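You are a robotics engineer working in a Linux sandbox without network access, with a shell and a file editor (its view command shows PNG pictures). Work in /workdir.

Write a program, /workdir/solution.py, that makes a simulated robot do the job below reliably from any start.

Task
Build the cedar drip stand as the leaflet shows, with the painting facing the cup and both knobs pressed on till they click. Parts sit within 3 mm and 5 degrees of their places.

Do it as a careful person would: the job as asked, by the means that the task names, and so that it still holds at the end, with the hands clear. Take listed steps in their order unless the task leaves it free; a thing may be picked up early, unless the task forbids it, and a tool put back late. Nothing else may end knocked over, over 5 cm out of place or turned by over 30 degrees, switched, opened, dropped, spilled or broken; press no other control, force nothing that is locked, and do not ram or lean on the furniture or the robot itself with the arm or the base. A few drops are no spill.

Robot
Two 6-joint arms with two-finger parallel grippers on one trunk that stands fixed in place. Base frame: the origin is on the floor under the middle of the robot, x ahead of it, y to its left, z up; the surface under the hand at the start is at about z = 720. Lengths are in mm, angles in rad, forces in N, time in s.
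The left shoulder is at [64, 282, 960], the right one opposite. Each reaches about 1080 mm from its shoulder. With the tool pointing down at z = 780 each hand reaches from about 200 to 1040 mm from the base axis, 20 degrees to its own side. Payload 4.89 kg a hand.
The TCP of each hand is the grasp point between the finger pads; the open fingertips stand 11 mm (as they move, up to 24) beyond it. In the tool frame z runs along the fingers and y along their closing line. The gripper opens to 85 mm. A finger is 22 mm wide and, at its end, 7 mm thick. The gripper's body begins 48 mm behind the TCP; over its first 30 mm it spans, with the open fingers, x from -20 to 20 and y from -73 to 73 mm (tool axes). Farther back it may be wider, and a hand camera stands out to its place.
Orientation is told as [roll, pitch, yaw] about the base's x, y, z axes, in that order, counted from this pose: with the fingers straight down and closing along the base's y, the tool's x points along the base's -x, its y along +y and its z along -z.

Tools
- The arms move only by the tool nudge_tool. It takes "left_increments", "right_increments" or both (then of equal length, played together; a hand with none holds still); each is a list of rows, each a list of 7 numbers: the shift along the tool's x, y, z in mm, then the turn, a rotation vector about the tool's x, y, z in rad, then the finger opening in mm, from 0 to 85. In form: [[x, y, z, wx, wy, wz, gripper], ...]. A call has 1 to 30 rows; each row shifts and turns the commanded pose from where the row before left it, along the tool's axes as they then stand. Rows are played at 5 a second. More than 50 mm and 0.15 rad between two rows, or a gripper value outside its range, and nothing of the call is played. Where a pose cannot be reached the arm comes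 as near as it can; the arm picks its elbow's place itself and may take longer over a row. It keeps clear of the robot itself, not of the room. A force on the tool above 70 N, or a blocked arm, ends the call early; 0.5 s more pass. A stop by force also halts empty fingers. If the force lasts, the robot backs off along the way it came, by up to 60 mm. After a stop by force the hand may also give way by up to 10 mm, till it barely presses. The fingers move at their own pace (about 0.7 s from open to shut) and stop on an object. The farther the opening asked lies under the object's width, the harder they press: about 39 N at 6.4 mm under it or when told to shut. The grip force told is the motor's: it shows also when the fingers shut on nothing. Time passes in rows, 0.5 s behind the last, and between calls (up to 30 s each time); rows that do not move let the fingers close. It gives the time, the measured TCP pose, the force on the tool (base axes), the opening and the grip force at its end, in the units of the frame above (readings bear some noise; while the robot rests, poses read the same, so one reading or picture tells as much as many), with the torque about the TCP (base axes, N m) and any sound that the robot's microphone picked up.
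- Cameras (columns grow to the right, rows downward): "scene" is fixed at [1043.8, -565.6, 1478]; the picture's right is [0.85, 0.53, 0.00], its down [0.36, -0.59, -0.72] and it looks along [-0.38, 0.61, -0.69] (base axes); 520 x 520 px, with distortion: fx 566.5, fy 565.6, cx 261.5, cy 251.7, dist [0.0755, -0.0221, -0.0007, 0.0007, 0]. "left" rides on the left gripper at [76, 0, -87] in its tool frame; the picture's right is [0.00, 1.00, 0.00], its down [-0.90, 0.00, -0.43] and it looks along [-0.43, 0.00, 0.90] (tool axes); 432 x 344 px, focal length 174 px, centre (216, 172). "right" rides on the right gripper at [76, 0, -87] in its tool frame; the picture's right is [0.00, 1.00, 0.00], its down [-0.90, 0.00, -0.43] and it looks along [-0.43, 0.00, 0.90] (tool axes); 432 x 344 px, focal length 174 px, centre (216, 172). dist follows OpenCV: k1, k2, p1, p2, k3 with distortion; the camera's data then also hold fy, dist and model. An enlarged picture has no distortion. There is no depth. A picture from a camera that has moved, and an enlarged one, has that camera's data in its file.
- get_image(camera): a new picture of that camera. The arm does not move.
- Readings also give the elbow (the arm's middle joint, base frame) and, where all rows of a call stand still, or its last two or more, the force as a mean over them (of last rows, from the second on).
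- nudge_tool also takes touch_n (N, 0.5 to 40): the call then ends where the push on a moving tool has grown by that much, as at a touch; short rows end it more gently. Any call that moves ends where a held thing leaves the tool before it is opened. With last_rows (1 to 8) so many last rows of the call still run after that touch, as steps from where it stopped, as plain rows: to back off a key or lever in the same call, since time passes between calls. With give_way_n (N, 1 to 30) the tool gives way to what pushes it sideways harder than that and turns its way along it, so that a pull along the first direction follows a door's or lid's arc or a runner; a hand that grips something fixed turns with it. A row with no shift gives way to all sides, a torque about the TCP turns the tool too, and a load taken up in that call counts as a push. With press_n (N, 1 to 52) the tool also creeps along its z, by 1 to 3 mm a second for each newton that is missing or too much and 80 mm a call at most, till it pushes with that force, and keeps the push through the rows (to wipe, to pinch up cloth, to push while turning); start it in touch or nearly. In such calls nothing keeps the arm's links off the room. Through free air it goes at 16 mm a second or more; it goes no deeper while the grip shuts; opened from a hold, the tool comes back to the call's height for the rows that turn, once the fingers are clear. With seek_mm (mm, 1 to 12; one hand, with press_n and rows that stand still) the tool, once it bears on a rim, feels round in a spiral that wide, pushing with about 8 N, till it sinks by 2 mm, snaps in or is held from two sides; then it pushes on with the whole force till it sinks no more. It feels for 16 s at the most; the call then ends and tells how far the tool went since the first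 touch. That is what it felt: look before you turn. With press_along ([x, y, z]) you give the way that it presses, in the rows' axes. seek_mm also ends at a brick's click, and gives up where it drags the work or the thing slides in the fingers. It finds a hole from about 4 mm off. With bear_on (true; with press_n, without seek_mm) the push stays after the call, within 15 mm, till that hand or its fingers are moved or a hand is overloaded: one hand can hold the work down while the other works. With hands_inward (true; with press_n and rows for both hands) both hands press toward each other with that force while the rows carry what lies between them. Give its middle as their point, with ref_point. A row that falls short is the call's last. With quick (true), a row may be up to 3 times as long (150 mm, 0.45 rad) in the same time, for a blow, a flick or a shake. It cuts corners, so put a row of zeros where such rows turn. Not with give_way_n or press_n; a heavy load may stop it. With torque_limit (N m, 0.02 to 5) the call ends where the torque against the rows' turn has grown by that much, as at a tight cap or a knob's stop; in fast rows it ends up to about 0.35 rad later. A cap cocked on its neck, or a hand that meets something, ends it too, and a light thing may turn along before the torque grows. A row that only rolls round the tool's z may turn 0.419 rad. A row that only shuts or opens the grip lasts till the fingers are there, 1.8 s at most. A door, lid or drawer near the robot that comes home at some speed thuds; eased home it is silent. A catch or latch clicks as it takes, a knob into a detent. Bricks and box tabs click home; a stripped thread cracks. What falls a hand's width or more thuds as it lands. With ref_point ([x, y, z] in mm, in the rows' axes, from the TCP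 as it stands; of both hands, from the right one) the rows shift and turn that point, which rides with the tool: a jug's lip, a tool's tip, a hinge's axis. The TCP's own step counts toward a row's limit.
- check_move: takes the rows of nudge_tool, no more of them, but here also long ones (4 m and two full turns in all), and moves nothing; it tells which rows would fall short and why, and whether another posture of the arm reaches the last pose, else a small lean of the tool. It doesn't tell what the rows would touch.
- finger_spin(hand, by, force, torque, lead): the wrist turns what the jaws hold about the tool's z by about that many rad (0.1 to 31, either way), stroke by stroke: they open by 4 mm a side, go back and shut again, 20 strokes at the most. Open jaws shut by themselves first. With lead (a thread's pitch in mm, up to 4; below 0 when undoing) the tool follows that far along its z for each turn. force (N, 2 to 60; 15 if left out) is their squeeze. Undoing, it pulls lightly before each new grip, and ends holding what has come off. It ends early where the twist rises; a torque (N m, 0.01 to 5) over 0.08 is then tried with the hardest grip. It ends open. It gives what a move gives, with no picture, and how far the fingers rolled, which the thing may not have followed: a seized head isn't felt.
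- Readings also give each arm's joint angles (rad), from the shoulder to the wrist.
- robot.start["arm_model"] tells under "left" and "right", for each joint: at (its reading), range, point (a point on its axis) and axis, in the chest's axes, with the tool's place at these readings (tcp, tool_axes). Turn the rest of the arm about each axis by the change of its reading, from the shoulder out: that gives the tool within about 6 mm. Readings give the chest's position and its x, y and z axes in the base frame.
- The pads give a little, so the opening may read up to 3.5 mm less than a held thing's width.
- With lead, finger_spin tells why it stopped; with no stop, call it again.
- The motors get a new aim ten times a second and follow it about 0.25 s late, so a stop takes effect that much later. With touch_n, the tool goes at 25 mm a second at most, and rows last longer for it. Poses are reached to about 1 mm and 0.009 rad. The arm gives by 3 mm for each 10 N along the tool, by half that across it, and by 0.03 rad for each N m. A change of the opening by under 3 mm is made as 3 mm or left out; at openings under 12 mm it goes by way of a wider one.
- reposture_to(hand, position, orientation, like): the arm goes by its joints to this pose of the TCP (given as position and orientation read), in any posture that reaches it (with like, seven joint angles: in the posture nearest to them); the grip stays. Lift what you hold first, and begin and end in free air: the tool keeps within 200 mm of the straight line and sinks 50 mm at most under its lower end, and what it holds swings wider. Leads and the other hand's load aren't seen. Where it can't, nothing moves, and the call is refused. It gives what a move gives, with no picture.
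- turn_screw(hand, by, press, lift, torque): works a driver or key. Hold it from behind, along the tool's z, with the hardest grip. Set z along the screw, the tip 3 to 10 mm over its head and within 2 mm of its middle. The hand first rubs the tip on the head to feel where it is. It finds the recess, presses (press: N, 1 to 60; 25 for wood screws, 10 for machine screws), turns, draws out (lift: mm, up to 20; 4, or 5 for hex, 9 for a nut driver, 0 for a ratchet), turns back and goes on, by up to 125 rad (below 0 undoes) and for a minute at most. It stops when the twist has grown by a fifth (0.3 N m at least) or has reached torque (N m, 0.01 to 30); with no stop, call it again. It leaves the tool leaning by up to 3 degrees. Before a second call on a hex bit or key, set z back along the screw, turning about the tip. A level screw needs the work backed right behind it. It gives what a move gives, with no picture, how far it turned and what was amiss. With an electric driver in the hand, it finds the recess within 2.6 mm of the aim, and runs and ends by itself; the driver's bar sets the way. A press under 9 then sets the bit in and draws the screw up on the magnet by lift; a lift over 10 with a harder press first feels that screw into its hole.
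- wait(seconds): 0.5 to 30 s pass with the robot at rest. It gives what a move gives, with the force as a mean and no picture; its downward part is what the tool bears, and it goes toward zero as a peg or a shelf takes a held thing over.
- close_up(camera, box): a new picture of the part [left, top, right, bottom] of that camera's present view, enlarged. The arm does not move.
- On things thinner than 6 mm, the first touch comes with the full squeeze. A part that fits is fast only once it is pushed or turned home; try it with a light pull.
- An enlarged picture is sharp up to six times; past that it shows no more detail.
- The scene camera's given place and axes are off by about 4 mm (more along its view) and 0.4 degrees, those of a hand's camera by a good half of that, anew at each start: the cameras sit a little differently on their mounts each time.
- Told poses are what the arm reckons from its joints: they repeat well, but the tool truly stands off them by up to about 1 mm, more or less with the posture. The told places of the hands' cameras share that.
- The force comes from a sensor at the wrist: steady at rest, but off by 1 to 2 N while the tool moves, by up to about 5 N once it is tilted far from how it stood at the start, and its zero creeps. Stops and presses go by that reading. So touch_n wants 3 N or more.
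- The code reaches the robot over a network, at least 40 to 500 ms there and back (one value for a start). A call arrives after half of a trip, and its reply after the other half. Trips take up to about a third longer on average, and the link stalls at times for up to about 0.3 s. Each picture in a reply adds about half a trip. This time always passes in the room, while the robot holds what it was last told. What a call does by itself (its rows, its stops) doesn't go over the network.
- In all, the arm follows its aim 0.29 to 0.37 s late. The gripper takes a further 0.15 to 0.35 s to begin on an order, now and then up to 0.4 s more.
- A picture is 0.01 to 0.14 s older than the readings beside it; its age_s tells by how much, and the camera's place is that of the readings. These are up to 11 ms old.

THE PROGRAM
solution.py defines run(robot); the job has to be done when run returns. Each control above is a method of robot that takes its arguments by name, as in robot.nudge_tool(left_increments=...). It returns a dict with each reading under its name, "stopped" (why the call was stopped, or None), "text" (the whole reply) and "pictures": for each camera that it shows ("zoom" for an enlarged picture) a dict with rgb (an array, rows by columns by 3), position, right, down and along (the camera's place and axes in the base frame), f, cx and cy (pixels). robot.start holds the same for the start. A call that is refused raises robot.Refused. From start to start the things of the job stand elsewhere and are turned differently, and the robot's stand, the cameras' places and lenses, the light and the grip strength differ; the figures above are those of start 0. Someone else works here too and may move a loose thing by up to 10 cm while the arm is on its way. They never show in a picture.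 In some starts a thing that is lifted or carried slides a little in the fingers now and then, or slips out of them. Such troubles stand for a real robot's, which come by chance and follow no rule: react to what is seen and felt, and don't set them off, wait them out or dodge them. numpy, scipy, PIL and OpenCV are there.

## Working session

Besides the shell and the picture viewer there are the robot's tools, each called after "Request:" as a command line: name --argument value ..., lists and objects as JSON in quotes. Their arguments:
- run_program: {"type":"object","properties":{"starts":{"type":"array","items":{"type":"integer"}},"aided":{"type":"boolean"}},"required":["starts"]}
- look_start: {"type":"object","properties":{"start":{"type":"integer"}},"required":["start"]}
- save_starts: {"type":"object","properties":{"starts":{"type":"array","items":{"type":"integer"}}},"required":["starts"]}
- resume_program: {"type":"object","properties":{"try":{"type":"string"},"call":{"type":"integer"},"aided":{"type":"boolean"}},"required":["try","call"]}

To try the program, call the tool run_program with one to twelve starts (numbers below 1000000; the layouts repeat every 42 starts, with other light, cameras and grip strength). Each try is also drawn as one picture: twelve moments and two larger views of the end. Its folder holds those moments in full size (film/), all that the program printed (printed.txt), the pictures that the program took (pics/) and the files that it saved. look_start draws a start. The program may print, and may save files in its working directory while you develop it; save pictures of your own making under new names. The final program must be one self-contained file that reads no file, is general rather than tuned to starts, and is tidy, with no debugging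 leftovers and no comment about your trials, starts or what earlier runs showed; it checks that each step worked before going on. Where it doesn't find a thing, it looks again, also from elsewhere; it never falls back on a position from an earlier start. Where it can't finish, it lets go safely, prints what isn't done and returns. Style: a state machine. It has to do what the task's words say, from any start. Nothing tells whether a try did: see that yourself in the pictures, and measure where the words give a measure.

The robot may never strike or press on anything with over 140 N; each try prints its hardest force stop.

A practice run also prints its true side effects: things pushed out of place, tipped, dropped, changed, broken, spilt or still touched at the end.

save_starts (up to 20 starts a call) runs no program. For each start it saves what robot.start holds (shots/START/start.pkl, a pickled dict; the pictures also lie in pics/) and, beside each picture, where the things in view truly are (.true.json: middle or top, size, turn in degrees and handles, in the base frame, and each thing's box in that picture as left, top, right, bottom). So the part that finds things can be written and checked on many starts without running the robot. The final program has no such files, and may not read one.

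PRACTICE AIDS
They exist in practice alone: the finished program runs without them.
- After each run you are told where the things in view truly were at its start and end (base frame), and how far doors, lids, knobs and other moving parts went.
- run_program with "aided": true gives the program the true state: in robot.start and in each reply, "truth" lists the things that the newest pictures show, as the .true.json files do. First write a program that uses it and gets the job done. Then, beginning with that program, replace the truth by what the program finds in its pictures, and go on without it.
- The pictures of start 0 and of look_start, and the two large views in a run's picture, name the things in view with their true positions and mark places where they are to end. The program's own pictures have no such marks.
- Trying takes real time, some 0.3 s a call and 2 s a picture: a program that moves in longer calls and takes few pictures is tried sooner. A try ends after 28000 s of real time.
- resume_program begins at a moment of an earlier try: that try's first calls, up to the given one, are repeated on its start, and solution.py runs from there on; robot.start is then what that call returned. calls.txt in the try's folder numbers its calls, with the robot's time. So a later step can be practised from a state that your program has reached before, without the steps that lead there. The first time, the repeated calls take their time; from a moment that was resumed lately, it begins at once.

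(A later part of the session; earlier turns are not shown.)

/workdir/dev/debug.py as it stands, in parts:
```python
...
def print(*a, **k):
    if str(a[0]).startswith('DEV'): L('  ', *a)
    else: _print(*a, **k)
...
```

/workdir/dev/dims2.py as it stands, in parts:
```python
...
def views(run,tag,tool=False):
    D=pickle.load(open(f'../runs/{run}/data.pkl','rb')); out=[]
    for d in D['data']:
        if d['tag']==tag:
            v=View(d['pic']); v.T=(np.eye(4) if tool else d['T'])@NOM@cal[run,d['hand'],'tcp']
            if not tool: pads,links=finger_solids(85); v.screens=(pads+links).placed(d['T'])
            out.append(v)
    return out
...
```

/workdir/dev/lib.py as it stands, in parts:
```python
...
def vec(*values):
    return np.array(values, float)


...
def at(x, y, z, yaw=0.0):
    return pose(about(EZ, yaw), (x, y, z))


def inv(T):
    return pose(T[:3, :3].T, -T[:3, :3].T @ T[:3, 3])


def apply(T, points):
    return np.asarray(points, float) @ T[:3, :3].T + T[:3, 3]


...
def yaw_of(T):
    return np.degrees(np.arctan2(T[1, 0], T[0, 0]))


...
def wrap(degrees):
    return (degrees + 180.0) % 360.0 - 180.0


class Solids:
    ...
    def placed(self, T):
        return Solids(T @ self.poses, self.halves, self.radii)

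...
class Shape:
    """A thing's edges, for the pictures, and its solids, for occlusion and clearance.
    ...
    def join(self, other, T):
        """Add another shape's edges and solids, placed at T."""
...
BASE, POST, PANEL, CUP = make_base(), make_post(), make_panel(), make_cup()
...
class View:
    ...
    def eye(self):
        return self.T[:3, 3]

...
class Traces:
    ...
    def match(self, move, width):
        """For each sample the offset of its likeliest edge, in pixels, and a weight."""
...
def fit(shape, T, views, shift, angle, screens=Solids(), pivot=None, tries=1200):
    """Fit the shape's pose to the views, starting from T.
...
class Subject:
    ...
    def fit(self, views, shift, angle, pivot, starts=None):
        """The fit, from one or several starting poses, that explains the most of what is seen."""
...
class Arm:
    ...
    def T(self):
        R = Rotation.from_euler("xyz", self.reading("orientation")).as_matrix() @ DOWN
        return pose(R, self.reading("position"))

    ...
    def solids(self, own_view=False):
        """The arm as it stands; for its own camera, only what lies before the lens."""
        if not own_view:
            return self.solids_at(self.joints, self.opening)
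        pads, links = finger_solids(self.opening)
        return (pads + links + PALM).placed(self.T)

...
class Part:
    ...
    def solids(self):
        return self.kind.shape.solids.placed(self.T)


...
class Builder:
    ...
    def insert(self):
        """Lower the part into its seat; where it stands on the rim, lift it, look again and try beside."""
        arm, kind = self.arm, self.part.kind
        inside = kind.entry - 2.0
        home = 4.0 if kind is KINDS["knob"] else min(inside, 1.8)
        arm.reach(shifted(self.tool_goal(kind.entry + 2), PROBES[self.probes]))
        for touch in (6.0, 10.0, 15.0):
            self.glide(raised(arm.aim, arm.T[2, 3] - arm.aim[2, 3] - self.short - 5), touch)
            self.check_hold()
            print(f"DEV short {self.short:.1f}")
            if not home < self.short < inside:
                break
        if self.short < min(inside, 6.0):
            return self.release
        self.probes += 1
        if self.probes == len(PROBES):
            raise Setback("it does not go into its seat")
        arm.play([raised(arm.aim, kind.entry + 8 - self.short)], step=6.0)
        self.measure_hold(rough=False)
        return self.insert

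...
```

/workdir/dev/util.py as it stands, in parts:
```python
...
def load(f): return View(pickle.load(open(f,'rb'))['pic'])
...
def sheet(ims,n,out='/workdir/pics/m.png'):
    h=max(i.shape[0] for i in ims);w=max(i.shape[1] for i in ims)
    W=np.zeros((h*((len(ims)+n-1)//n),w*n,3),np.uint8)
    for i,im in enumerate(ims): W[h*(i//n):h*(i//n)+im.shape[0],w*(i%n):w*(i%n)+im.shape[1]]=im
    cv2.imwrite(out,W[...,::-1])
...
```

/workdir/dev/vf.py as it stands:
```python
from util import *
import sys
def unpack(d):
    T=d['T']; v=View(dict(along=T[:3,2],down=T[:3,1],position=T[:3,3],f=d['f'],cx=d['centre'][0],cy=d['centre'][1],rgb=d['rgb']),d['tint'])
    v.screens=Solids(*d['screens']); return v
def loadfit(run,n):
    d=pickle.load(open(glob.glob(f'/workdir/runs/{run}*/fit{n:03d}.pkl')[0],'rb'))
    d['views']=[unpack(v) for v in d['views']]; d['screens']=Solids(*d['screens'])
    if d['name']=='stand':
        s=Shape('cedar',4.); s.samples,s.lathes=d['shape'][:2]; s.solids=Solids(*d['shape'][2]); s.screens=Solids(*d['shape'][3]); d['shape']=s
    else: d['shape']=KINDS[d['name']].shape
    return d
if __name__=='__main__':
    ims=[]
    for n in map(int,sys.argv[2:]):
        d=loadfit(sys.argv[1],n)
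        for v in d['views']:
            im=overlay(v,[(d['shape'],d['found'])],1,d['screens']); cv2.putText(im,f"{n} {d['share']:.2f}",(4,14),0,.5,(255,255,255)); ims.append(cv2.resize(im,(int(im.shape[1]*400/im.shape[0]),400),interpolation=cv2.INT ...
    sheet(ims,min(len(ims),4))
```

```bash
cd /workdir/dev && grep -h "DEV sits" ../runs/009_start*/log.txt | head -60; cat > p2.py <<'EOF'
from vf import *
run='009_start2'
ims=[]
for n in (46,52,55):
    d=loadfit(run,n); st=loadfit(run,n-1); B=st['T']
    for v in d['views']:
        print(v.eye, v.f, v.rgb.shape)
        ims.append(np.clip(v.rgb*1.3,0,255).astype(np.uint8))
sheet(ims,2)
EOF
python p2.py
```

```text
   DEV sits first post 0.34 0.81 [0.2 0.7 0.6]
   DEV sits second post 0.28 0.75 [-0.6  0.2 -0.1]
   DEV sits panel 0.19 0.95 [ 0.3 -0.2  0.2]
   DEV sits cup 0.74 0.92 [-2.  -0.9 -0.2]
   DEV sits top board 0.42 0.79 [-0.2  1.1 -0.1]
   DEV sits first knob 0.86 0.80 [0.5 2.2 1.7]
   DEV sits first knob 0.85 0.91 [-0.   1.3  1.7]
   DEV sits second knob 0.27 0.72 [-0.3  0.7  0.8]
   DEV sits second knob 0.27 0.94 [0.1 0.7 0. ]
   DEV sits sock 0.46 0.80 [ 0.2 -0.3 -0.8]
   DEV sits cup 0.54 0.79 [-1.1 -0.9  0.5]
   DEV sits first knob 0.48 0.88 [0.2 0.8 0.8]
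   DEV sits second knob 0.15 0.93 [ 0.2  0.  -0.1]
   DEV sits sock 1.36 0.64 [ 0.6 -2.3 -1.5]
   DEV sits sock 0.87 0.81 [ 0.7 -0.9 -1.4]
   DEV sits first post 0.26 0.65 [ 0.8 -1.4  0.1]
   DEV sits second post 0.00 0.00 [0. 0. 0.]
   DEV sits second post 0.30 0.81 [-0.2 -1.1  0.1]
   DEV sits first post 0.27 0.74 [ 0.6  0.4 -0.3]
   DEV sits second post 0.37 0.77 [ 0.1  0.7 -0.2]
   DEV sits first post 0.19 0.71 [ 0.1  0.2 -0. ]
   DEV sits second post 0.25 0.80 [ 0.6 -0.1 -0.3]
   DEV sits panel 0.57 0.91 [ 1.2 -0.3  0.5]
   DEV sits cup 0.28 0.91 [-0.7 -0.8 -0.3]
   DEV sits top board 0.34 0.86 [-0.7  0.5 -0.1]
   DEV sits first knob 0.30 0.92 [0.  0.7 1.8]
   DEV sits first knob 0.24 0.96 [-0.6 -0.   0. ]
   DEV sits second knob 0.26 0.93 [0.3 0.6 1.2]
   DEV sits second knob 0.20 0.95 [-0.3  0.3 -0.1]
   DEV sits sock 1.00 0.85 [ 0.7 -0.  -1.7]
   DEV sits sock 1.18 0.67 [ 1.9  0.1 -1.5]
   DEV sits sock 0.79 0.77 [ 0.2  0.4 -1.9]
   DEV sits first post 0.43 0.69 [0.4 0.5 0.1]
   DEV sits second post 0.34 0.79 [-0.1  0.7 -0.6]
   DEV sits first post 0.45 0.74 [ 0.5  1.6 -0.9]
   DEV sits second post 0.37 0.76 [-0.3 -0.1 -0.8]
   DEV sits panel 0.26 0.93 [0.4 0.6 0.1]
   DEV sits cup 0.23 0.94 [-0.1 -0.4 -0. ]
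   DEV sits top board 0.20 0.77 [ 0.3  0.4 -0.1]
   DEV sits first knob 0.59 0.95 [0.1 1.5 1.5]
   DEV sits first knob 0.25 0.94 [0.1 0.4 0.4]
   DEV sits second knob 0.19 0.93 [0.4 0.3 1.3]
   DEV sits second knob 0.32 0.94 [0.6 0.5 0.2]
   DEV sits sock 0.74 0.44 [-1.   0.3 -1.7]
   DEV sits sock 0.62 0.25 [ 0.1 -2.3  0.3]
   DEV sits sock 0.00 0.00 [0. 0. 0.]
[ 638.22   85.1  1128.83] 805.7 (344, 432, 3)
[860.16  31.66 972.6 ] 627.3 (344, 432, 3)
[ 678.06   16.87 1018.41] 381.6 (344, 432, 3)
[ 847.68   16.93 1018.36] 611.9 (344, 432, 3)
[ 847.57   16.6  1018.33] 602.7 (344, 432, 3)
[ 655.74  -40.59 1057.03] 406.4 (344, 432, 3)
```

View /workdir/pics/m.png

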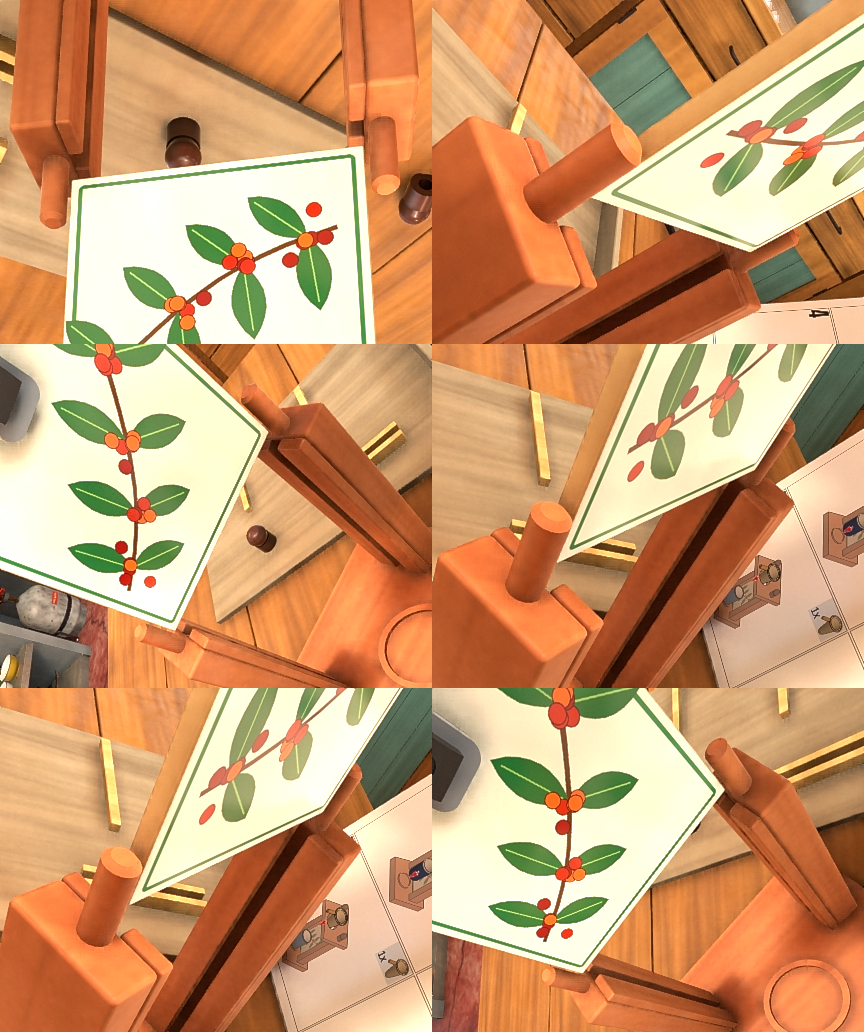

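```bash
cd /workdir/dev && for r in 0 2 3 6 7; do echo start $r; sed -n '/locate .panel/,/== check .panel/p' ../runs/009_start$r/log.txt | grep -E "DEV short|SETB" | tr '\n' ' ' | sed 's/DEV short//g; s/  */ /g' | cut -c1-400; echo; done
cat > p3.py <<'EOF'
from vf import *
import re
def nominal():
    s=Shape('cedar',4.); s.join(BASE,np.eye(4)); s.join(POST,at(-62,20,0)); s.join(POST,at(62,20,0,180)); return s
NOM=nominal()
run=sys.argv[1]
log=open(f'/workdir/runs/{run}/log.txt').read()
seg=log[log.index('== align [panel]'):]
fits=re.findall(r'fit#(\d+) (\w+) views (\d)',seg)
out=0
for i,(n,name,k) in enumerate(fits):
    if name=='panel' and k=='2' and fits[i-1][1]=='stand' and fits[i-2][1]=='stand':
        n=int(n); d=loadfit(run,n); sts=[loadfit(run,n-2),loadfit(run,n-1)]
        if d['found'][2,3]>915: continue
        B=sts[0]['T']; views=[]; line=''
        for st in sts:
            v=st['views'][0]
            f=fit(NOM,st['T'],[v],st['shift'],st['angle'],st['screens'],st['pivot'])
            line+=f" share {st['share']:.2f}->{f.share:.2f}"
            v.T=B@inv(f.T)@v.T; views.append(v)
        P=fit(PANEL,d['found'],views,2.,1.,NOM.solids.placed(B),vec(0,0,12))
        c=apply(inv(B@at(0,20,160))@P.T,[(-55,0,0),(55,0,0)])
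        old=apply(inv(B@at(0,20,160))@d['found'],[(-55,0,0),(55,0,0)])
        print(n,line,f'panel {P.share:.2f} x {c[:,0].mean():.2f} y',c[:,1])
        for x,yaw in ((-62,0),(62,180)):
            T0=B@at(x,20,0,yaw)
            f=fit(POST,T0,views,(1,1,.3),(.1,.1,2),PANEL.solids.placed(P.T),pivot=vec(0,0,160))
            r=inv(B@at(x,20,0))@f.T
            print(f'       post {x} share {f.share:.2f} groove off',apply(r,(6,0,160))-(-6*np.sign(x),0,160),f'yaw {wrap(yaw_of(r)-yaw):.2f}')
        out+=1
        if out>5: break
EOF
for r in 2 6 0; do echo RUN $r; python p3.py 009_start$r; done
```

```text
start 0
!! SETBACK it meets something above its seat 160.6 0.9 

start 2
 160.0 160.0 160.0 160.0 159.7 159.6 !! SETBACK it does not go into its seat 160.5 160.7 160.8 160.7 161.1 161.1 !! SETBACK it does not go into its seat !! SETBACK something is in the way where it is to be set down !! SETBACK something is in the way where it is to be set down !! SETBACK something is in the way where it is to be set down !! SETBACK something is in the way where it is to be set down

start 3
 160.6 159.9 159.6 160.3 160.5 159.3 !! SETBACK it does not go into its seat 0.5 

start 6
 158.3 159.2 160.2 159.1 158.0 158.3 !! SETBACK it does not go into its seat 159.4 159.8 159.8 159.5 159.8 160.4 !! SETBACK it does not go into its seat 161.6 160.4 160.9 160.8 160.6 160.9 !! SETBACK it does not go into its seat 159.7 160.7 159.1 159.7 159.6 159.3 !! SETBACK it does not go into its seat 160.0 159.7 160.1 159.5 159.8 160.2 !! SETBACK it does not go into its seat 158.5 159.5 150.6 1

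start 7
 159.5 159.0 159.4 158.8 159.0 159.5 !! SETBACK it does not go into its seat 160.1 159.2 !! SETBACK it has slipped out of the fingers 160.4 0.0 

RUN 2
46  share 0.73->0.72 share 0.69->0.70 panel 0.91 x -0.06 y [1.09 1.87]
       post -62 share 0.77 groove off [-0.04 -0.08 -0.02] yaw 0.13
       post 62 share 0.71 groove off [ 0.   -0.03 -0.08] yaw -0.14
49  share 0.71->0.75 share 0.70->0.68 panel 0.91 x -1.08 y [1.84 1.19]
       post -62 share 0.73 groove off [ 0.04 -0.18 -0.06] yaw 0.29
       post 62 share 0.65 groove off [-0.2  -0.04 -0.15] yaw -1.47
52  share 0.69->0.67 share 0.75->0.75 panel 0.89 x -0.59 y [1.04 0.43]
       post -62 share 0.72 groove off [ 0.02  0.   -0.13] yaw 0.14
       post 62 share 0.67 groove off [-0.11  0.01 -0.09] yaw -1.43
55  share 0.73->0.75 share 0.75->0.73 panel 0.92 x 0.27 y [1.22 1.34]
       post -62 share 0.80 groove off [ 0.05  0.03 -0.09] yaw 0.66
       post 62 share 0.70 groove off [-0.06 -0.02 -0.07] yaw -0.84
58  share 0.76->0.74 share 0.73->0.76 panel 0.91 x -0.31 y [1.19 0.41]
       post -62 share 0.81 groove off [ 0.02  0.05 -0.07] yaw 0.70
       post 62 share 0.70 groove off [-0.02 -0.03 -0.03] yaw -0.84
61  share 0.74->0.75 share 0.77->0.74 panel 0.91 x -0.46 y [1.69 0.87]
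       post -62 share 0.80 groove off [ 0.04  0.06 -0.08] yaw 0.61
       post 62 share 0.71 groove off [-0.04 -0.05 -0.04] yaw -0.88
RUN 6
52  share 0.58->0.69 share 0.69->0.68 panel 0.92 x 0.54 y [-0.76  1.23]
       post -62 share 0.73 groove off [-0.07 -0.02 -0.03] yaw 0.01
       post 62 share 0.64 groove off [0.08 0.03 0.02] yaw 0.06
55  share 0.68->0.68 share 0.65->0.70 panel 0.94 x -0.78 y [-0.35  0.58]
       post -62 share 0.71 groove off [-0.1  -0.03  0.  ] yaw 0.21
       post 62 share 0.65 groove off [0.09 0.01 0.05] yaw -0.19
58  share 0.62->0.57 share 0.67->0.68 panel 0.97 x 3.17 y [0.19 0.02]
       post -62 share 0.74 groove off [-0.16  0.02  0.02] yaw 0.36
       post 62 share 0.58 groove off [0.64 0.02 0.09] yaw -0.26
61  share 0.70->0.71 share 0.69->0.70 panel 0.94 x 1.79 y [1.35 1.19]
       post -62 share 0.78 groove off [-0.14 -0.    0.08] yaw 0.12
       post 62 share 0.64 groove off [0.12 0.   0.05] yaw -0.09
64  share 0.63->0.69 share 0.68->0.70 panel 0.88 x -0.97 y [0.45 1.  ]
       post -62 share 0.72 groove off [-0.05  0.05  0.02] yaw 0.21
       post 62 share 0.63 groove off [ 0.03 -0.03 -0.03] yaw 0.02
67  share 0.70->0.72 share 0.62->0.70 panel 0.91 x 0.78 y [-0.53 -0.72]
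       post -62 share 0.74 groove off [-0.02  0.02 -0.02] yaw 0.20
       post 62 share 0.65 groove off [ 0.01 -0.02 -0.05] yaw -0.03
RUN 0
58  share 0.72->0.74 share 0.65->0.65 panel 0.91 x -0.28 y [-0.21 -0.44]
       post -62 share 0.60 groove off [-0.19  0.05 -0.02] yaw -0.10
       post 62 share 0.68 groove off [ 0.23 -0.12  0.01] yaw 0.04
61  share 0.68->0.66 share 0.70->0.73 panel 0.89 x -1.04 y [-0.94 -0.37]
       post -62 share 0.59 groove off [-0.15  0.07 -0.01] yaw 0.28
       post 62 share 0.71 groove off [0.24 0.06 0.04] yaw 0.46
64  share 0.81->0.82 share 0.77->0.78 panel 0.95 x 0.09 y [-0.14 -0.47]
       post -62 share 0.65 groove off [-0.09 -0.04  0.03] yaw 0.32
       post 62 share 0.80 groove off [ 0.15 -0.19  0.07] yaw 0.43
169  share 0.67->0.38 share 0.71->0.57 panel 0.43 x 3.95 y [-0.16 -0.43]
       post -62 share 0.34 groove off [ 0.42  0.17 -0.12] yaw -0.60
       post 62 share 0.13 groove off [-0.28 -0.03 -0.02] yaw -0.58
```

```bash
cd /workdir && ls shots | head -30; ls shots/2/pics; python -c "
import json
d=json.load(open('shots/2/pics/000_scene.true.json'))
for t in (d if isinstance(d,list) else d['things']): print(json.dumps(t)[:420])
"
```

```text
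0
1
10
11
12
13
14
15
16
17
18
19
2
3
4
5
6
7
8
9
000_left.json
000_left.png
000_left.true.json
000_right.json
000_right.png
000_right.true.json
000_scene.json
000_scene.png
000_scene.true.json
{"name": "cedar stand base", "centre": [842.0, -116.0, 732.0], "size": [170.0, 140.0, 24.0], "yaw": 161.0, "tilt": 0, "foot_top_z": [720.0, 744.0], "box": [181, 271, 280, 340]}
{"name": "grooved post", "centre": [787.0, -445.0, 756.0], "size": [24.0, 40.0, 205.0], "yaw": 89.0, "tilt": 90, "foot_top_z": [736.0, 776.0], "box": [136, 180, 221, 219]}
{"name": "grooved post", "centre": [788.0, -382.0, 756.0], "size": [24.0, 40.0, 205.0], "yaw": 89.0, "tilt": 90, "foot_top_z": [736.0, 776.0], "box": [147, 194, 221, 235]}
{"name": "painted panel", "centre": [718.0, -292.0, 788.0], "size": [110.0, 6.0, 120.0], "yaw": 179.0, "tilt": 0, "foot_top_z": [728.0, 848.0], "box": [215, 182, 262, 244]}
{"name": "little blue cup", "centre": [707.0, 300.0, 749.0], "size": [56.0, 55.0, 58.0], "yaw": 175.0, "tilt": 0, "foot_top_z": [720.0, 778.0], "box": [409, 397, 449, 446]}
{"name": "cedar top board", "centre": [852.0, 127.0, 747.0], "size": [170.0, 140.0, 14.0], "yaw": 89.0, "tilt": 0, "foot_top_z": [740.0, 754.0], "box": [232, 336, 356, 444]}
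{"name": "new coffee sock", "centre": [692.0, 89.0, 786.0], "size": [78.0, 126.0, 92.0], "yaw": 179.0, "tilt": 0, "foot_top_z": [740.0, 832.0], "box": [329, 284, 384, 331]}
{"name": "dark knob", "centre": [833.0, -293.0, 744.0], "size": [25.0, 25.0, 32.0], "yaw": 89.0, "tilt": 0, "foot_top_z": [728.0, 760.0], "box": [186, 239, 198, 256]}
{"name": "dark knob", "centre": [1008.0, -265.0, 732.0], "size": [25.0, 25.0, 32.0], "yaw": 37.0, "tilt": 84, "foot_top_z": [714.0, 750.0], "box": [112, 282, 130, 297]}
{"name": "drip stand leaflet", "centre": [529.0, -115.0, 853.0], "size": [420.0, 193.0, 265.0], "yaw": 89.0, "tilt": 0, "foot_top_z": [720.0, 985.0], "box": [272, 94, 473, 331]}
{"name": "sock board", "centre": [783.0, 127.0, 769.0], "size": [240.0, 310.0, 98.0], "yaw": 89.0, "tilt": 0, "foot_top_z": [720.0, 818.0], "box": [216, 277, 442, 472]}
{"name": "post board", "centre": [778.0, -363.0, 735.0], "size": [240.0, 310.0, 30.0], "yaw": 89.0, "tilt": 0, "foot_top_z": [720.0, 750.0], "box": [114, 172, 289, 285]}
{"name": "white collecting cup", "centre": [485.0, -595.0, 745.0], "size": [102.0, 102.0, 50.0], "yaw": 90.0, "tilt": 0, "foot_top_z": [720.0, 770.0], "box": [241, 118, 281, 155]}
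```

```bash
cd /workdir/dev && python vf.py 009_start6 55 58 61 64 && sed -n '/fit#53/,/fit#64/p' ../runs/009_start6/log.txt | sed 's/ stopped in row \([0-9]*\).*/ STOP\1/; s/  */ /g' | cut -c1-150 | grep -v "n=1 "
```

```text
 fit#53 stand views 1 share 0.68 n 667 moved [0.07 0.48 0.08] [ 0.11 -0.11 0.14] 0.1s
 fit#54 stand views 1 share 0.65 n 1089 moved [ 0.42 1.25 -0.13] [-0.05 0.16 -0.08] 0.1s
 fit#55 panel views 2 share 0.90 n 304 moved [-0.77 0.71 0.54] [0.15 0.03 0.01] 0.1s
== insert [panel] call 189 cpu 104
 196 t=508.4 nudge r n=30 {'touch_n': 6.0} p=[ 776.8 9.1 1019.2] F=[-0.8 0.2 -0.5] o=5.9 STOP4
 DEV short 159.2
 197 t=509.8 nudge r n=2 p=[ 776.7 9.1 1027.6] F=[-0.9 0. -0.9] o=5.9 
 200 t=519.0 nudge l n=30 p=[759.6 139.5 971.5] F=[3.5 0.2 0.5] o=71.6 
 201 t=520.3 nudge l n=2 p=[788. 125.5 944. ] F=[3.9 0. 1.2] o=71.6 
 fit#56 stand views 1 share 0.62 n 1080 moved [ 0.82 -1.06 0.02] [ 0.17 0.41 -0.08] 0.1s
 fit#57 stand views 1 share 0.67 n 707 moved [-0.22 -1.24 0.08] [ 0.1 -0.07 0.03] 0.1s
 fit#58 panel views 2 share 0.95 n 329 moved [ 1.82 -1.23 0.94] [-0.07 -0.77 -0.03] 0.1s
== insert [panel] call 202 cpu 106
 209 t=529.0 nudge r n=30 {'touch_n': 6.0} p=[ 776.7 7.3 1019.4] F=[-0.9 0.3 0.5] o=5.9 STOP4
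 DEV short 160.2
 210 t=530.3 nudge r n=2 p=[ 776.7 7.4 1026.8] F=[-0.9 -0.1 -0.5] o=5.9 
 213 t=539.3 nudge l n=26 p=[669.6 98.1 946. ] F=[0.2 2.1 0.5] o=71.6 
 fit#59 stand views 1 share 0.70 n 702 moved [-1.13 -0.01 0. ] [ 0.08 -0.06 0.27] 0.1s
 fit#60 stand views 1 share 0.69 n 877 moved [-0.56 1.05 -0.02] [-0.03 0.31 0.52] 0.1s
 fit#61 panel views 2 share 0.88 n 347 moved [ 0.27 1.01 -0.22] [-0.15 -0.01 0.24] 0.1s
== insert [panel] call 214 cpu 108
 221 t=548.0 nudge r n=30 {'touch_n': 6.0} p=[ 778.5 11. 1018.9] F=[-1.1 0. 0.2] o=5.9 STOP5
 DEV short 159.1
 222 t=549.5 nudge r n=2 p=[ 778.3 10.6 1027.6] F=[-0.7 0.1 -0.8] o=5.9 
 225 t=558.8 nudge l n=29 p=[788. 127. 944.1] F=[ 3. -0.3 0.4] o=71.6 
 fit#62 stand views 1 share 0.63 n 878 moved [-0.52 0.26 -0.3 ] [-0.14 0.25 -0.36] 0.1s
 fit#63 stand views 1 share 0.68 n 699 moved [-0.27 -1.02 0.03] [ 0.02 0.03 -0.21] 0.1s
 fit#64 panel views 2 share 0.87 n 349 moved [ 0.69 1.15 -1.49] [-0.05 0.17 -0.32] 0.0s
```

View /workdir/pics/m.png

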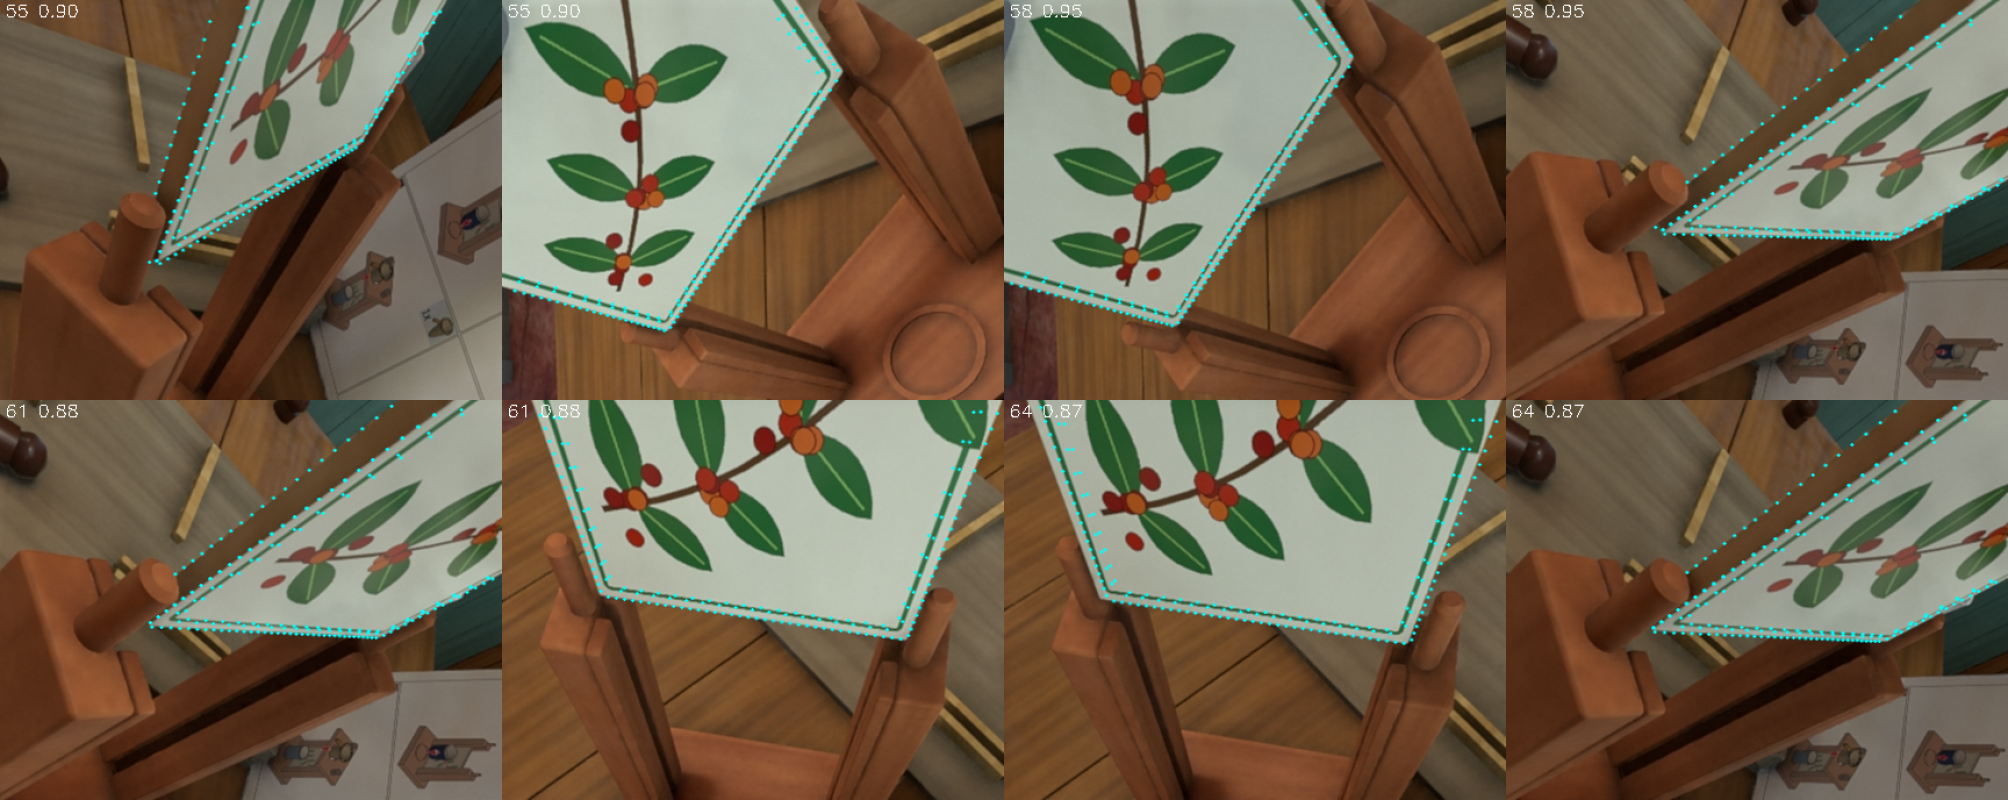

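```bash
cd /workdir/dev && cat > pb.py <<'EOF'
"""benchmark of panel measurements"""
from vf import *
import re
def nominal():
    s=Shape('cedar',4.); s.join(BASE,np.eye(4)); s.join(POST,at(-62,20,0)); s.join(POST,at(62,20,0,180)); return s
NOM=nominal()
def sets(run):
    """groups (one per grasp): list of dict(n, views(raw), stand prior, panel prior, P reckoned, tool pos, contact)"""
    log=open(f'/workdir/runs/{run}/log.txt').read().split('\n')
    groups=[]; cur=None; stands=[]; tool=None; part=''; lastfound=None; P=None; contact=None
    for ln in log:
        m=re.match(r'== (\w+) \[(.*)\]',ln)
        if m:
            state,part=m.groups()
            if part=='panel' and state in('grasp','carry'):
                cur=[]; groups.append(cur); lastfound=None
            continue
        if part!='panel' or cur is None: continue
        m=re.search(r'nudge r .*p=\[(.*?)\]',ln)
        if m: tool=np.array(m.group(1).split(),float)
        m=re.search(r'DEV short ([-\d.]+)',ln)
        if m and cur and 'contact' not in cur[-1]: cur[-1]['contact']=tool-cur[-1]['tool']; cur[-1]['short']=float(m.group(1))
        m=re.search(r'fit#(\d+) (\w+) views (\d)',ln)
        if m and state in('align','insert'):
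            n=int(m.group(1))
            if m.group(2)=='stand': stands.append(n)
            elif stands:
                d=loadfit(run,n)
                if cur and lastfound is not None: P=d['T']@inv(lastfound)@P
                else: P=d['T']
                sts=[loadfit(run,k) for k in stands if k>n-4]; stands=[]
                cur.append(dict(n=n,sts=sts,d=d,P=P,tool=tool)); lastfound=d['found']
            elif cur:
                # later fits of the same measurement: take the one that was kept
                d=loadfit(run,n); cur[-1]['multi']=True
                lastfound=None if False else lastfound
    return [[s for s in g if s['P'][2,3]<915] for g in groups if len(g)>1]
def old_measure(s):
    B=s['sts'][0]['T']; views=[]
    for st in s['sts']:
        v=st['views'][0]; T0=v.T
        f=fit(NOM,st['T'],[v],st['shift'],st['angle'],st['screens'],st['pivot'])
        if f.good:
            import copy; w=copy.copy(v); w.T=B@inv(f.T)@v.T; views.append(w)
    P=fit(PANEL,s['d']['T'],views,2.,1.,NOM.solids.placed(B),vec(0,0,12))
    return inv(B@at(0,20,160))@P.T
def bench(measure,runs=(2,3,6,7,0),verbose=False):
    allres=[]
    for r in runs:
        for g in CACHE[r]:
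            if not g: continue
            C=np.array([(-55,0,0),(55,0,0.)]); F=g[0]['sts'][0]['T']@at(0,20,160)
            def feat(T): c=apply(T,C); return vec(c[:,0].mean(),c[0,1],c[1,1],c[:,2].mean())
            meas=np.array([feat(measure(s)) for s in g]); reck=np.array([feat(inv(F)@s['P']) for s in g])
            e=meas-reck; med=np.median(e,0)
            if len(g)>2: allres.append(e-med); 
            if verbose:
                print('run',r)
                for s,ee,rr in zip(g,e,reck):
                    c=rr+med
                    if 'contact' in s:
                        dd=F[:3,:3].T@s['contact']; c=c+dd[[0,1,1,2]]
                    print('  ',s['n'],'err',ee-med,'contact',c if 'contact' in s else None,s.get('short'))
    a=np.vstack(allres); print('rms',np.sqrt((a**2).mean(0)),'max',abs(a).max(0),len(a))
CACHE={r:sets(f'009_start{r}') for r in (2,3,6,7,0)}
if __name__=='__main__': bench(old_measure,verbose=True)
EOF
python pb.py
```

```text
run 2
   46 err [ 0.67 -0.03 -0.17 -0.49] contact [-1.46  0.53  1.4   0.11] 160.0
   49 err [ 0.8  -0.11 -0.12 -0.17] contact [-1.31  2.01  1.34  0.31] 160.0
   52 err [0.03 0.03 0.03 0.17] contact [-0.15  1.39  0.72 -0.09] 160.0
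   55 err [-0.03  0.09  0.05  0.01] contact [-1.43  0.79  0.9  -0.19] 160.0
   58 err [-0.14 -0.12 -0.03  0.05] contact [ 1.22  1.83  0.95 -0.18] 159.7
   61 err [-0.76  0.15  0.29 -0.01] contact [-0.51  3.14  2.15 -0.49] 159.6
run 2
   69 err [-0.15 -0.12 -0.03  0.16] contact [-0.01  2.24  2.31  0.41] 160.5
   72 err [-0.11 -0.07  0.12  0.04] contact [ 0.42  1.55  1.6  -0.17] 160.7
   75 err [-0.01  0.08  0.03  0.02] contact [0.   2.1  3.16 0.12] 160.8
   78 err [ 0.01  0.07 -0.2  -0.02] contact [-1.46  0.84  2.88  0.22] 160.7
   81 err [ 0.18  0.39  0.37 -0.22] contact [0.33 1.07 2.13 0.22] 161.1
   84 err [ 0.41 -0.18 -0.14 -0.1 ] contact [-0.54  2.48  3.64  0.73] 161.1
run 3
   46 err [-0.32  0.03  0.14 -0.21] contact [ 0.56 -0.11 -0.52  8.32] 160.6
   49 err [-0.37  0.1   0.15 -0.32] contact [-0.03 -1.37 -1.75  7.82] 159.9
   52 err [-0.   -0.03 -0.03  0.07] contact [ 0.26 -0.11 -0.52  8.02] 159.6
   55 err [ 0.39  0.01  0.03 -0.07] contact [ 0.4  -0.28 -0.67  8.12] 160.3
   58 err [ 0.04 -0.19 -0.37  0.85] contact [-1.26 -1.82 -0.99  7.31] 160.5
   61 err [ 0.   -0.01 -0.37  1.11] contact [ 0.57 -1.28 -1.22  6.41] 159.3
run 3
   69 err [0. 0. 0. 0.] contact [1.65 0.27 0.57 8.87] 0.5
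run 6
   52 err [-1.16 -0.01  0.13 -0.12] contact [ 1.28 -0.59  1.13 -0.73] 158.3
   55 err [-1.27  0.1   0.17 -0.06] contact [ 1.91 -0.45  0.4  -0.22] 159.2
   58 err [ 0.1  -0.2  -0.11  0.06] contact [ 3.99  1.83  1.69 -0.02] 160.2
   61 err [-0.1  -0.51 -0.59  0.9 ] contact [-1.8   0.25  0.11 -0.62] 159.1
   64 err [ 0.24  0.01 -0.17  0.06] contact [-0.58 -1.33 -0.48 -0.42] 158.0
   67 err [ 2.28  0.71  0.11 -0.31] contact [-1.07  1.68  1.76 -0.52] 158.3
run 6
   75 err [-0.03 -0.29 -0.13 -0.73] contact [-0.97 -0.17  0.63  0.15] 159.4
   78 err [-0.6  -0.19 -0.11 -0.09] contact [0.54 0.4  1.2  0.35] 159.8
   81 err [-0.66  0.34  0.11 -0.12] contact [0.94 1.15 1.07 0.25] 159.8
   84 err [ 0.03 -0.24 -0.26  0.09] contact [ 0.29  1.19  1.99 -0.35] 159.5
   87 err [0.32 0.19 0.24 0.34] contact [ 2.7  -0.92 -0.11 -0.15] 159.8
   90 err [0.95 0.36 0.43 0.31] contact [-0.46  1.59  1.52 -0.05] 160.4
run 6
   104 err [-1.5  -0.6  -0.63 -0.21] contact [2.91 1.94 3.33 0.87] 161.6
   107 err [-0.97 -0.46 -0.6  -0.19] contact [2.18 0.92 1.33 1.17] 160.4
   110 err [-0.28 -0.05 -0.05 -0.11] contact [2.47 1.59 2.   0.97] 160.9
   113 err [0.28 0.16 0.14 0.16] contact [-0.37  0.55  0.96  0.59] 160.8
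   116 err [1.05 0.24 0.28 0.11] contact [ 1.85 -0.73 -0.31  0.5 ] 160.6
   119 err [1.72 0.05 0.05 0.22] contact [-0.44  2.52  1.95  0.62] 160.9
run 6
   127 err [-0.06  0.08 -0.06 -0.32] contact [-0.46 -1.81 -0.    0.04] 159.7
   130 err [ 0.44 -0.43 -0.18 -0.07] contact [1.49 1.03 1.81 0.73] 160.7
   133 err [-0.19 -0.08  0.03 -0.4 ] contact [-1.29 -1.27 -0.48  1.04] 159.1
   136 err [-0.22 -0.14 -0.03  0.07] contact [-0.98 -0.98 -1.04  0.44] 159.7
   139 err [0.46 1.04 0.48 0.49] contact [-1.14 -2.46 -1.21  0.25] 159.6
   142 err [0.06 1.07 0.53 0.28] contact [-0.73 -0.88  1.25 -0.46] 159.3
run 6
   156 err [-0.81 -1.38 -0.92 -0.61] contact [0.56 1.16 0.19 0.68] 160.0
   159 err [-0.79 -0.24 -0.3   0.42] contact [1.21 0.12 2.02 0.68] 159.7
   162 err [-0.47 -0.36 -0.31  0.85] contact [ 1.73 -0.25  0.77  0.18] 160.1
   165 err [ 0.47  0.62  0.44 -0.02] contact [-0.99 -2.43 -0.86  0.19] 159.5
   168 err [0.5  0.24 0.3  0.02] contact [-0.03 -1.86  0.59  0.38] 159.8
   171 err [ 0.67  1.02  0.61 -0.25] contact [1.82 1.89 2.91 0.08] 160.2
run 6
   179 err [-1.97  0.7   0.56 -1.13] contact [ 2.83 -3.62 -3.09  1.52] 158.5
   182 err [-2.59  4.25  3.98 -3.6 ] contact [-1.15  1.5   2.03  1.81] 159.5
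   185 err [ 3.85 -0.7  -0.56  1.13] contact [-4.05  2.24  1.78 -3.68] 150.6
   190 err [ 1.97 -2.2  -1.    2.16] contact None None
run 7
   57 err [-0.72  0.26 -0.21 -0.93] contact [1.14 0.95 1.54 1.35] 159.5
   60 err [-0.39  0.11 -0.42 -0.69] contact [1.22 0.51 1.1  0.95] 159.0
   63 err [-0.04 -0.23 -0.1  -0.11] contact [-0.18  1.92  3.39  0.55] 159.4
   66 err [ 0.06 -0.36  0.1   0.15] contact [-0.95 -1.52 -1.03 -0.44] 158.8
   69 err [0.04 0.25 0.53 0.11] contact [ 1.17  0.51  1.1  -0.35] 159.0
   72 err [ 0.24 -0.11  0.28  1.27] contact [-1.09  0.51  1.11 -0.65] 159.5
run 7
   80 err [-0.2   0.38  0.21  0.  ] contact [0.78 0.69 0.95 0.16] 160.1
   83 err [ 0.    0.    0.   -0.31] contact [-0.92  0.62  0.77 -0.14] 159.2
   86 err [ 0.5  -0.51 -0.58  0.15] contact None None
run 7
   99 err [-0.09  0.13  0.02 -0.07] contact [-0.32  0.87  1.8   0.07] 160.4
   102 err [ 0.09 -0.13 -0.02  0.07] contact [  -1.01    0.16    0.1  -159.83] 0.0
run 0
   58 err [ 0.12 -0.07  0.01  0.04] contact [-0.41 -0.14 -0.46  7.32] 160.6
   61 err [-0.12  0.07 -0.01 -0.04] contact [-0.9  -1.02 -0.37  7.51] 0.9
rms [0.93 0.73 0.61 0.7 ] max [3.85 4.25 3.98 3.6 ] 61
```

```bash
cd /workdir && for r in 002_start1 003_start6 004_start0 005_start0 006_start0; do echo "== $r"; head -c 1500 runs/$r/printed.txt; done; cat dev/probe3.py | head -60
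```

```text
== 002_start1
== 003_start6
leaf {'position': array([1170.6, -442.4, 1552. ]), 'right': array([0.8036, 0.5952, 0.    ]), 'down': array([ 0.4497, -0.6072, -0.6551]), 'along': array([-0.3899,  0.5264, -0.7555]), 'f': 1085.3, 'cx': 520.4, 'cy': 371.0, 'age_s': 0.027, 'rgb': (520, 520, 3)} 2.18 times; it has an f, cx and cy of its own
l0 {'position': array([1170.6, -442.4, 1552. ]), 'right': array([0.8036, 0.5952, 0.    ]), 'down': array([ 0.4497, -0.6072, -0.6551]), 'along': array([-0.3899,  0.5264, -0.7555]), 'f': 2999.6, 'cx': 1377.1, 'cy': 725.7, 'age_s': 0.023, 'rgb': (520, 520, 3)} 6.02 times; it has an f, cx and cy of its own
l1 {'position': array([1170.6, -442.4, 1552. ]), 'right': array([0.8036, 0.5952, 0.    ]), 'down': array([ 0.4497, -0.6072, -0.6551]), 'along': array([-0.3899,  0.5264, -0.7555]), 'f': 2993.9, 'cx': 963.1, 'cy': 845.9, 'age_s': 0.018, 'rgb': (520, 520, 3)} 6.01 times; it has an f, cx and cy of its own
l2 {'position': array([1170.6, -442.4, 1552. ]), 'right': array([0.8036, 0.5952, 0.    ]), 'down': array([ 0.4497, -0.6072, -0.6551]), 'along': array([-0.3899,  0.5264, -0.7555]), 'f': 2991.1, 'cx': 606.5, 'cy': 965.1, 'age_s': 0.034, 'rgb': (520, 520, 3)} 6.00 times; it has an f, cx and cy of its own
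l3 {'position': array([1170.6, -442.4, 1552. ]), 'right': array([0.8036, 0.5952, 0.    ]), 'down': array([ 0.4497, -0.6072, -0.6551]), 'along': array([-0.3899,  0.5264, -0.7555]), 'f': 2988.2, 'cx': 1257.9, 'cy': 308.5, 'age_s': 0.03, 'rgb': (520, 520, 3)} 5.99 times; it has an f, cx == 004_start0
left -> [ 600.  420. 1020.] err [-0.3  0.8  0.3] [-0.23 -0.11 -0.  ] F [0.4, 0.2, -0.4] g 85.2 0.0 []
right -> [ 700. -260. 1000.] err [ 0.5  0.  -0.2] [ 0.    0.11 -0.  ] F [-0.4, 0.3, -0.7] g 85.2 0.1 []
right -> [ 726.1 -260.   894.8] err [-0.1  0.3  0.1] [-0.16 -0.02 -0.04] F [-1.5, 0.7, -1.7] g 85.2 0.0 []
right -> [ 811.1 -260.   864.8] err [0.3 0.4 0.2] [-0.1  -0.02 -0.07] F [-1.0, 0.2, -2.0] g 85.2 0.1 []
right -> [ 641.1 -260.   864.8] err [-0.7 -0.9 -0. ] [ 0.1  -0.08 -0.05] F [-0.6, 0.2, -2.0] g 85.2 0.1 []
right -> [ 554.3 -260.   858.6] err [-0.  -0.6 -0.4] [-0.    0.12  0.11] F [1.2, -0.4, 1.5] g 85.2 0.1 []
right -> [ 700. -260.  950.] err [0.3 0.9 0.9] [-0.23 -0.11 -0.  ] F [-0.5, -0.1, -0.6] g 85.2 0.1 []
right -> [ 695.  -356.   853.3] err [-0.2  0.2 -0.7] [ 0.27  0.21 -0.01] F [1.5, -0.6, 0.1] g 85.2 0.0 []
right -> [ 700. -260.  950.] err [-0.4 -0.3  0.2] [ 0.29 -0.23 -0.11] F [-0.6, -0.1, -0.2] g 85.2 0.1 []
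right -> [ 740. -260.  950.] err [0.2 0.3 0.2] [-0.    0.23  0.16] F [0.2, 0.1, 0.2] g 85.2 0.1 []
right -> [ 715.  -134.1  878.8] err [-0.2 -0.1 -0.5] [-0.33 -0.36 -0.01] F [-1.5, -0.2, -0.3] g 85.2 0.0 []
right -> [ 740. -260.  950.] err [ 0.2 -0.3 -1. ] [0.21 0.44 0.12] F [-0.1, 0.0, 0.1] g 85.2 0.1 []
right -> [ 823.4 -254.1  847.8] err [0.1 0.5 1.5] [-0.24 -0.21  0.08] F [-0.8, 0.2, -0.4] g 85.2 0.1 []
right -> [ 740. -260. 1000.] err [ 0.3 -0.9 -0.2] [ 0.17 -0.23 -0.18] F [0.4, -0.3, -0.8] g 85.2 0.1 []
right -> [ 700. -100. 1000.] err [0.3 0.2 == 005_start0
left -> [ 750.  200. 1000.] err [-0.6  1.   0.2] [-0.11 -0.11 -0.  ] F [-0.4, 1.0, 0.1] g 40.5 0.0 []
right -> [ 750. -250. 1000.] err [ 0.3 -0.3 -0.5] [0.34 0.   0.01] F [-0.7, 0.2, -0.1] g 85.2 0.1 []
right -> [ 730.  -108.9 1120.9] err [ 0.4 -0.   0.5] [-0.37 -0.12  0.04] F [2.8, -1.4, 1.4] g 85.2 0.0 []
left -> [ 749.3  201.1 1000.2] err [ 0.8 -0.9 -0.1] [0.11 0.   0.01] F [-0.2, 0.9, 0.1] g 40.5 0.0 []
left -> [ 750.1  200.2 1000.1] err [-0.2  2.4  0.3] [-1.8000e-01  2.0000e-02 -1.0149e+02] F [-0.3, 0.7, -0.2] g 0.0 27.2 []
left -> [ 600.  420. 1020.] err [-0.3  0.  -0.4] [-0.17 -0.06  0.23] F [-0.4, 0.3, -0.1] g 85.2 0.0 []
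right -> [ 750. -250. 1000.] err [-0.3  0.7  0.6] [ 0.11  0.11 -0.1 ] F [0.3, 0.2, 0.2] g 85.2 0.0 []
right -> [780.  80. 900.] err [-0.9 -0.4 -0.6] [-0.11  0.11  0.  ] F [0.0, -0.5, 0.0] g 85.2 0.1 []
right -> [780.  80. 760.] err [0.  0.4 0.2] [0. 0. 0.] F [-0.2, 0.3, 0.1] g 85.2 0.0 []
STOP stopped in row 10 (right hand): the force on the tool changed by as much as was asked; the commanded pose now lies on the row's line, as far along as the tool got
right -> [780.  80. 720.] err [ 0.4  0.3 11.5] [ 0.11 -0.11  0.  ] F [-0.1, -0.2, 0.8] g 85.2 0.3 []
   rest [780.4, 80.4, 731.5] [0.1, 0.0, 0.2]
right -> [780.  80. 760.] err [ 0.   0.1 -0.1] [ 0.   -0.11  0.  ] F [0.2, -0.1, -0.3] g 85.2 0.0 []
right -> [780.  80. 760.] err [ 0.1  0.1 -0.1] [ 0.   -0.11  0.  ] F [0.0, 0.1, -0.4] g 62.4 0.0 []
STOP stopped in row 7 (right hand): the force on the tool== 006_start0
left [0.02441132 1.28370088 1.56894331 0.         0.         0.02441132] [-0.024, 0.286, 0.0, 1.569, 1.857, 1.571, -0.024] (np.float64(1.1368683772161603e-13), np.float64(1.7557443178032713e-15))
right [3.15506892e-01 1.35442704e+00 1.72248737e+00 2.52697698e-03
 1.27058469e-03 3.19506497e-01] [0.314, 0.216, 0.0, 1.723, 1.941, 1.569, 0.318] (np.float64(1.1368683772161603e-13), np.float64(5.820320132709885e-15))
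['stopped', 'text', '2.85 times; it has an f, cx and cy of its own', 'truth', 'pictures']
['stopped', 'text', '2.85 times; it has an f, cx and cy of its own', 'truth', 'pictures']
db [ 0.5  -0.53  2.56] [ 1.   -0.57 -1.96] [ 0.  -2.   3.6] [0.197, 0.571, 0.0, 1.326, 1.899, 1.571, -0.321]
db [ 0.42 -2.14  1.45] [ 0.38  0.04 -2.05] [ 0.  -2.   3.6] [0.195, 0.569, 0.0, 1.33, 1.902, 1.571, -0.325]
db [ 5.22  3.79 -2.81] [ 0.98 -0.19 -1.79] [ 2.  -2.   3.6] [0.202, 0.59, 0.0, 1.309, 1.899, 1.571, -0.316]
db [-5.06 -2.49  0.17] [ 0.56  0.09 -1.77] [ 0.  -2.   3.6] [0.197, 0.559, 0.0, 1.351, 1.911, 1.571, -0.323]
db [-9.3  -0.88 -4.98] [ 1.3   0.08 -1.82] [ 2.  -2.   3.6] [0.201, 0.557, 0.0, 1.368, 1.927, 1.571, -0.319]
db [-2.93 -2.18 -1.27] [ 0.43  0.18 -2.03] [ 0.  -2.   3.6] [0.197, 0.565, 0.0, 1.346, 1.911, 1.571, -0.323]
db [ 1.65  4.17 -0.51] [ 0.65  0.33 -1.19] [ 2.  -2.   3.6] [0.206, 0.579, 0.0, 1.318, 1.899, 1.571, -0.314]
db [ 5.47 -2.66  1.41] [ 1.23  0.06 -2.11] [ 0.  -2.   3.6] [0.194, 0.581, 0.0, 1.311, 1.894, 1.571, -0.326]
db [ 3.61  0.38 -2.97] [ 0.49  0.02
import pickle
def jmove(arm,T):
    k=arm.kinematics; a,b=k.joints(arm.aim,0),k.joints(T)
    if b is None: print('unreachable',T[:3,3]); return False
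    n=int(abs(b-a).max()/.1)+2
    arm.play([k.chain(a+(b-a)*t)[0] for t in np.linspace(0,1,n)[1:]]); return True
def run(robot):
    rd=dict(robot.start); arms={h:Arm(robot,h,rd) for h in HANDS}; data=[]
    for h,s in zip(HANDS,(1,-1)):
        a=arms[h]; a.play([raised(a.aim,max(0,1060-a.aim[2,3]))]); jmove(a,pose(DOWN,(560,460*s,1080)))
    def keep(v,h): data.append(dict(hand=h,rgb=v.rgb.astype(np.uint8),T=v.T,f=v.f,centre=v.centre,screens=(v.screens.poses,v.screens.halves,v.screens.radii)))
    for h,s in zip(HANDS,(1,-1)):
        a=arms[h]; vs=[]
        for x,y,lean in ((560,460,-8),(840,330,8),(720,50,-5)):
            jmove(a,pose(about(EY,-lean)@DOWN,(x,y*s,1070)))
            if x==840: ok=a.calibrate(); print(h,ok,(inv(a.told_mount)@a.mount)[:3,3].round(1))
            vs.append((a.picture(),a.T))
        for v,T in vs: v.T=T@a.mount; keep(v,h)
        jmove(a,pose(DOWN,(520,480*s,1100)))
    v=View(robot.close_up(camera='scene',box=[0,0,520,520])['pictures']['zoom']); v.screens=arms['left'].solids()+arms['right'].solids(); keep(v,'scene')
    pickle.dump(data,open('survey.pkl','wb'))head: cannot open 'runs/002_start1/printed.txt' for reading: No such file or directory
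```

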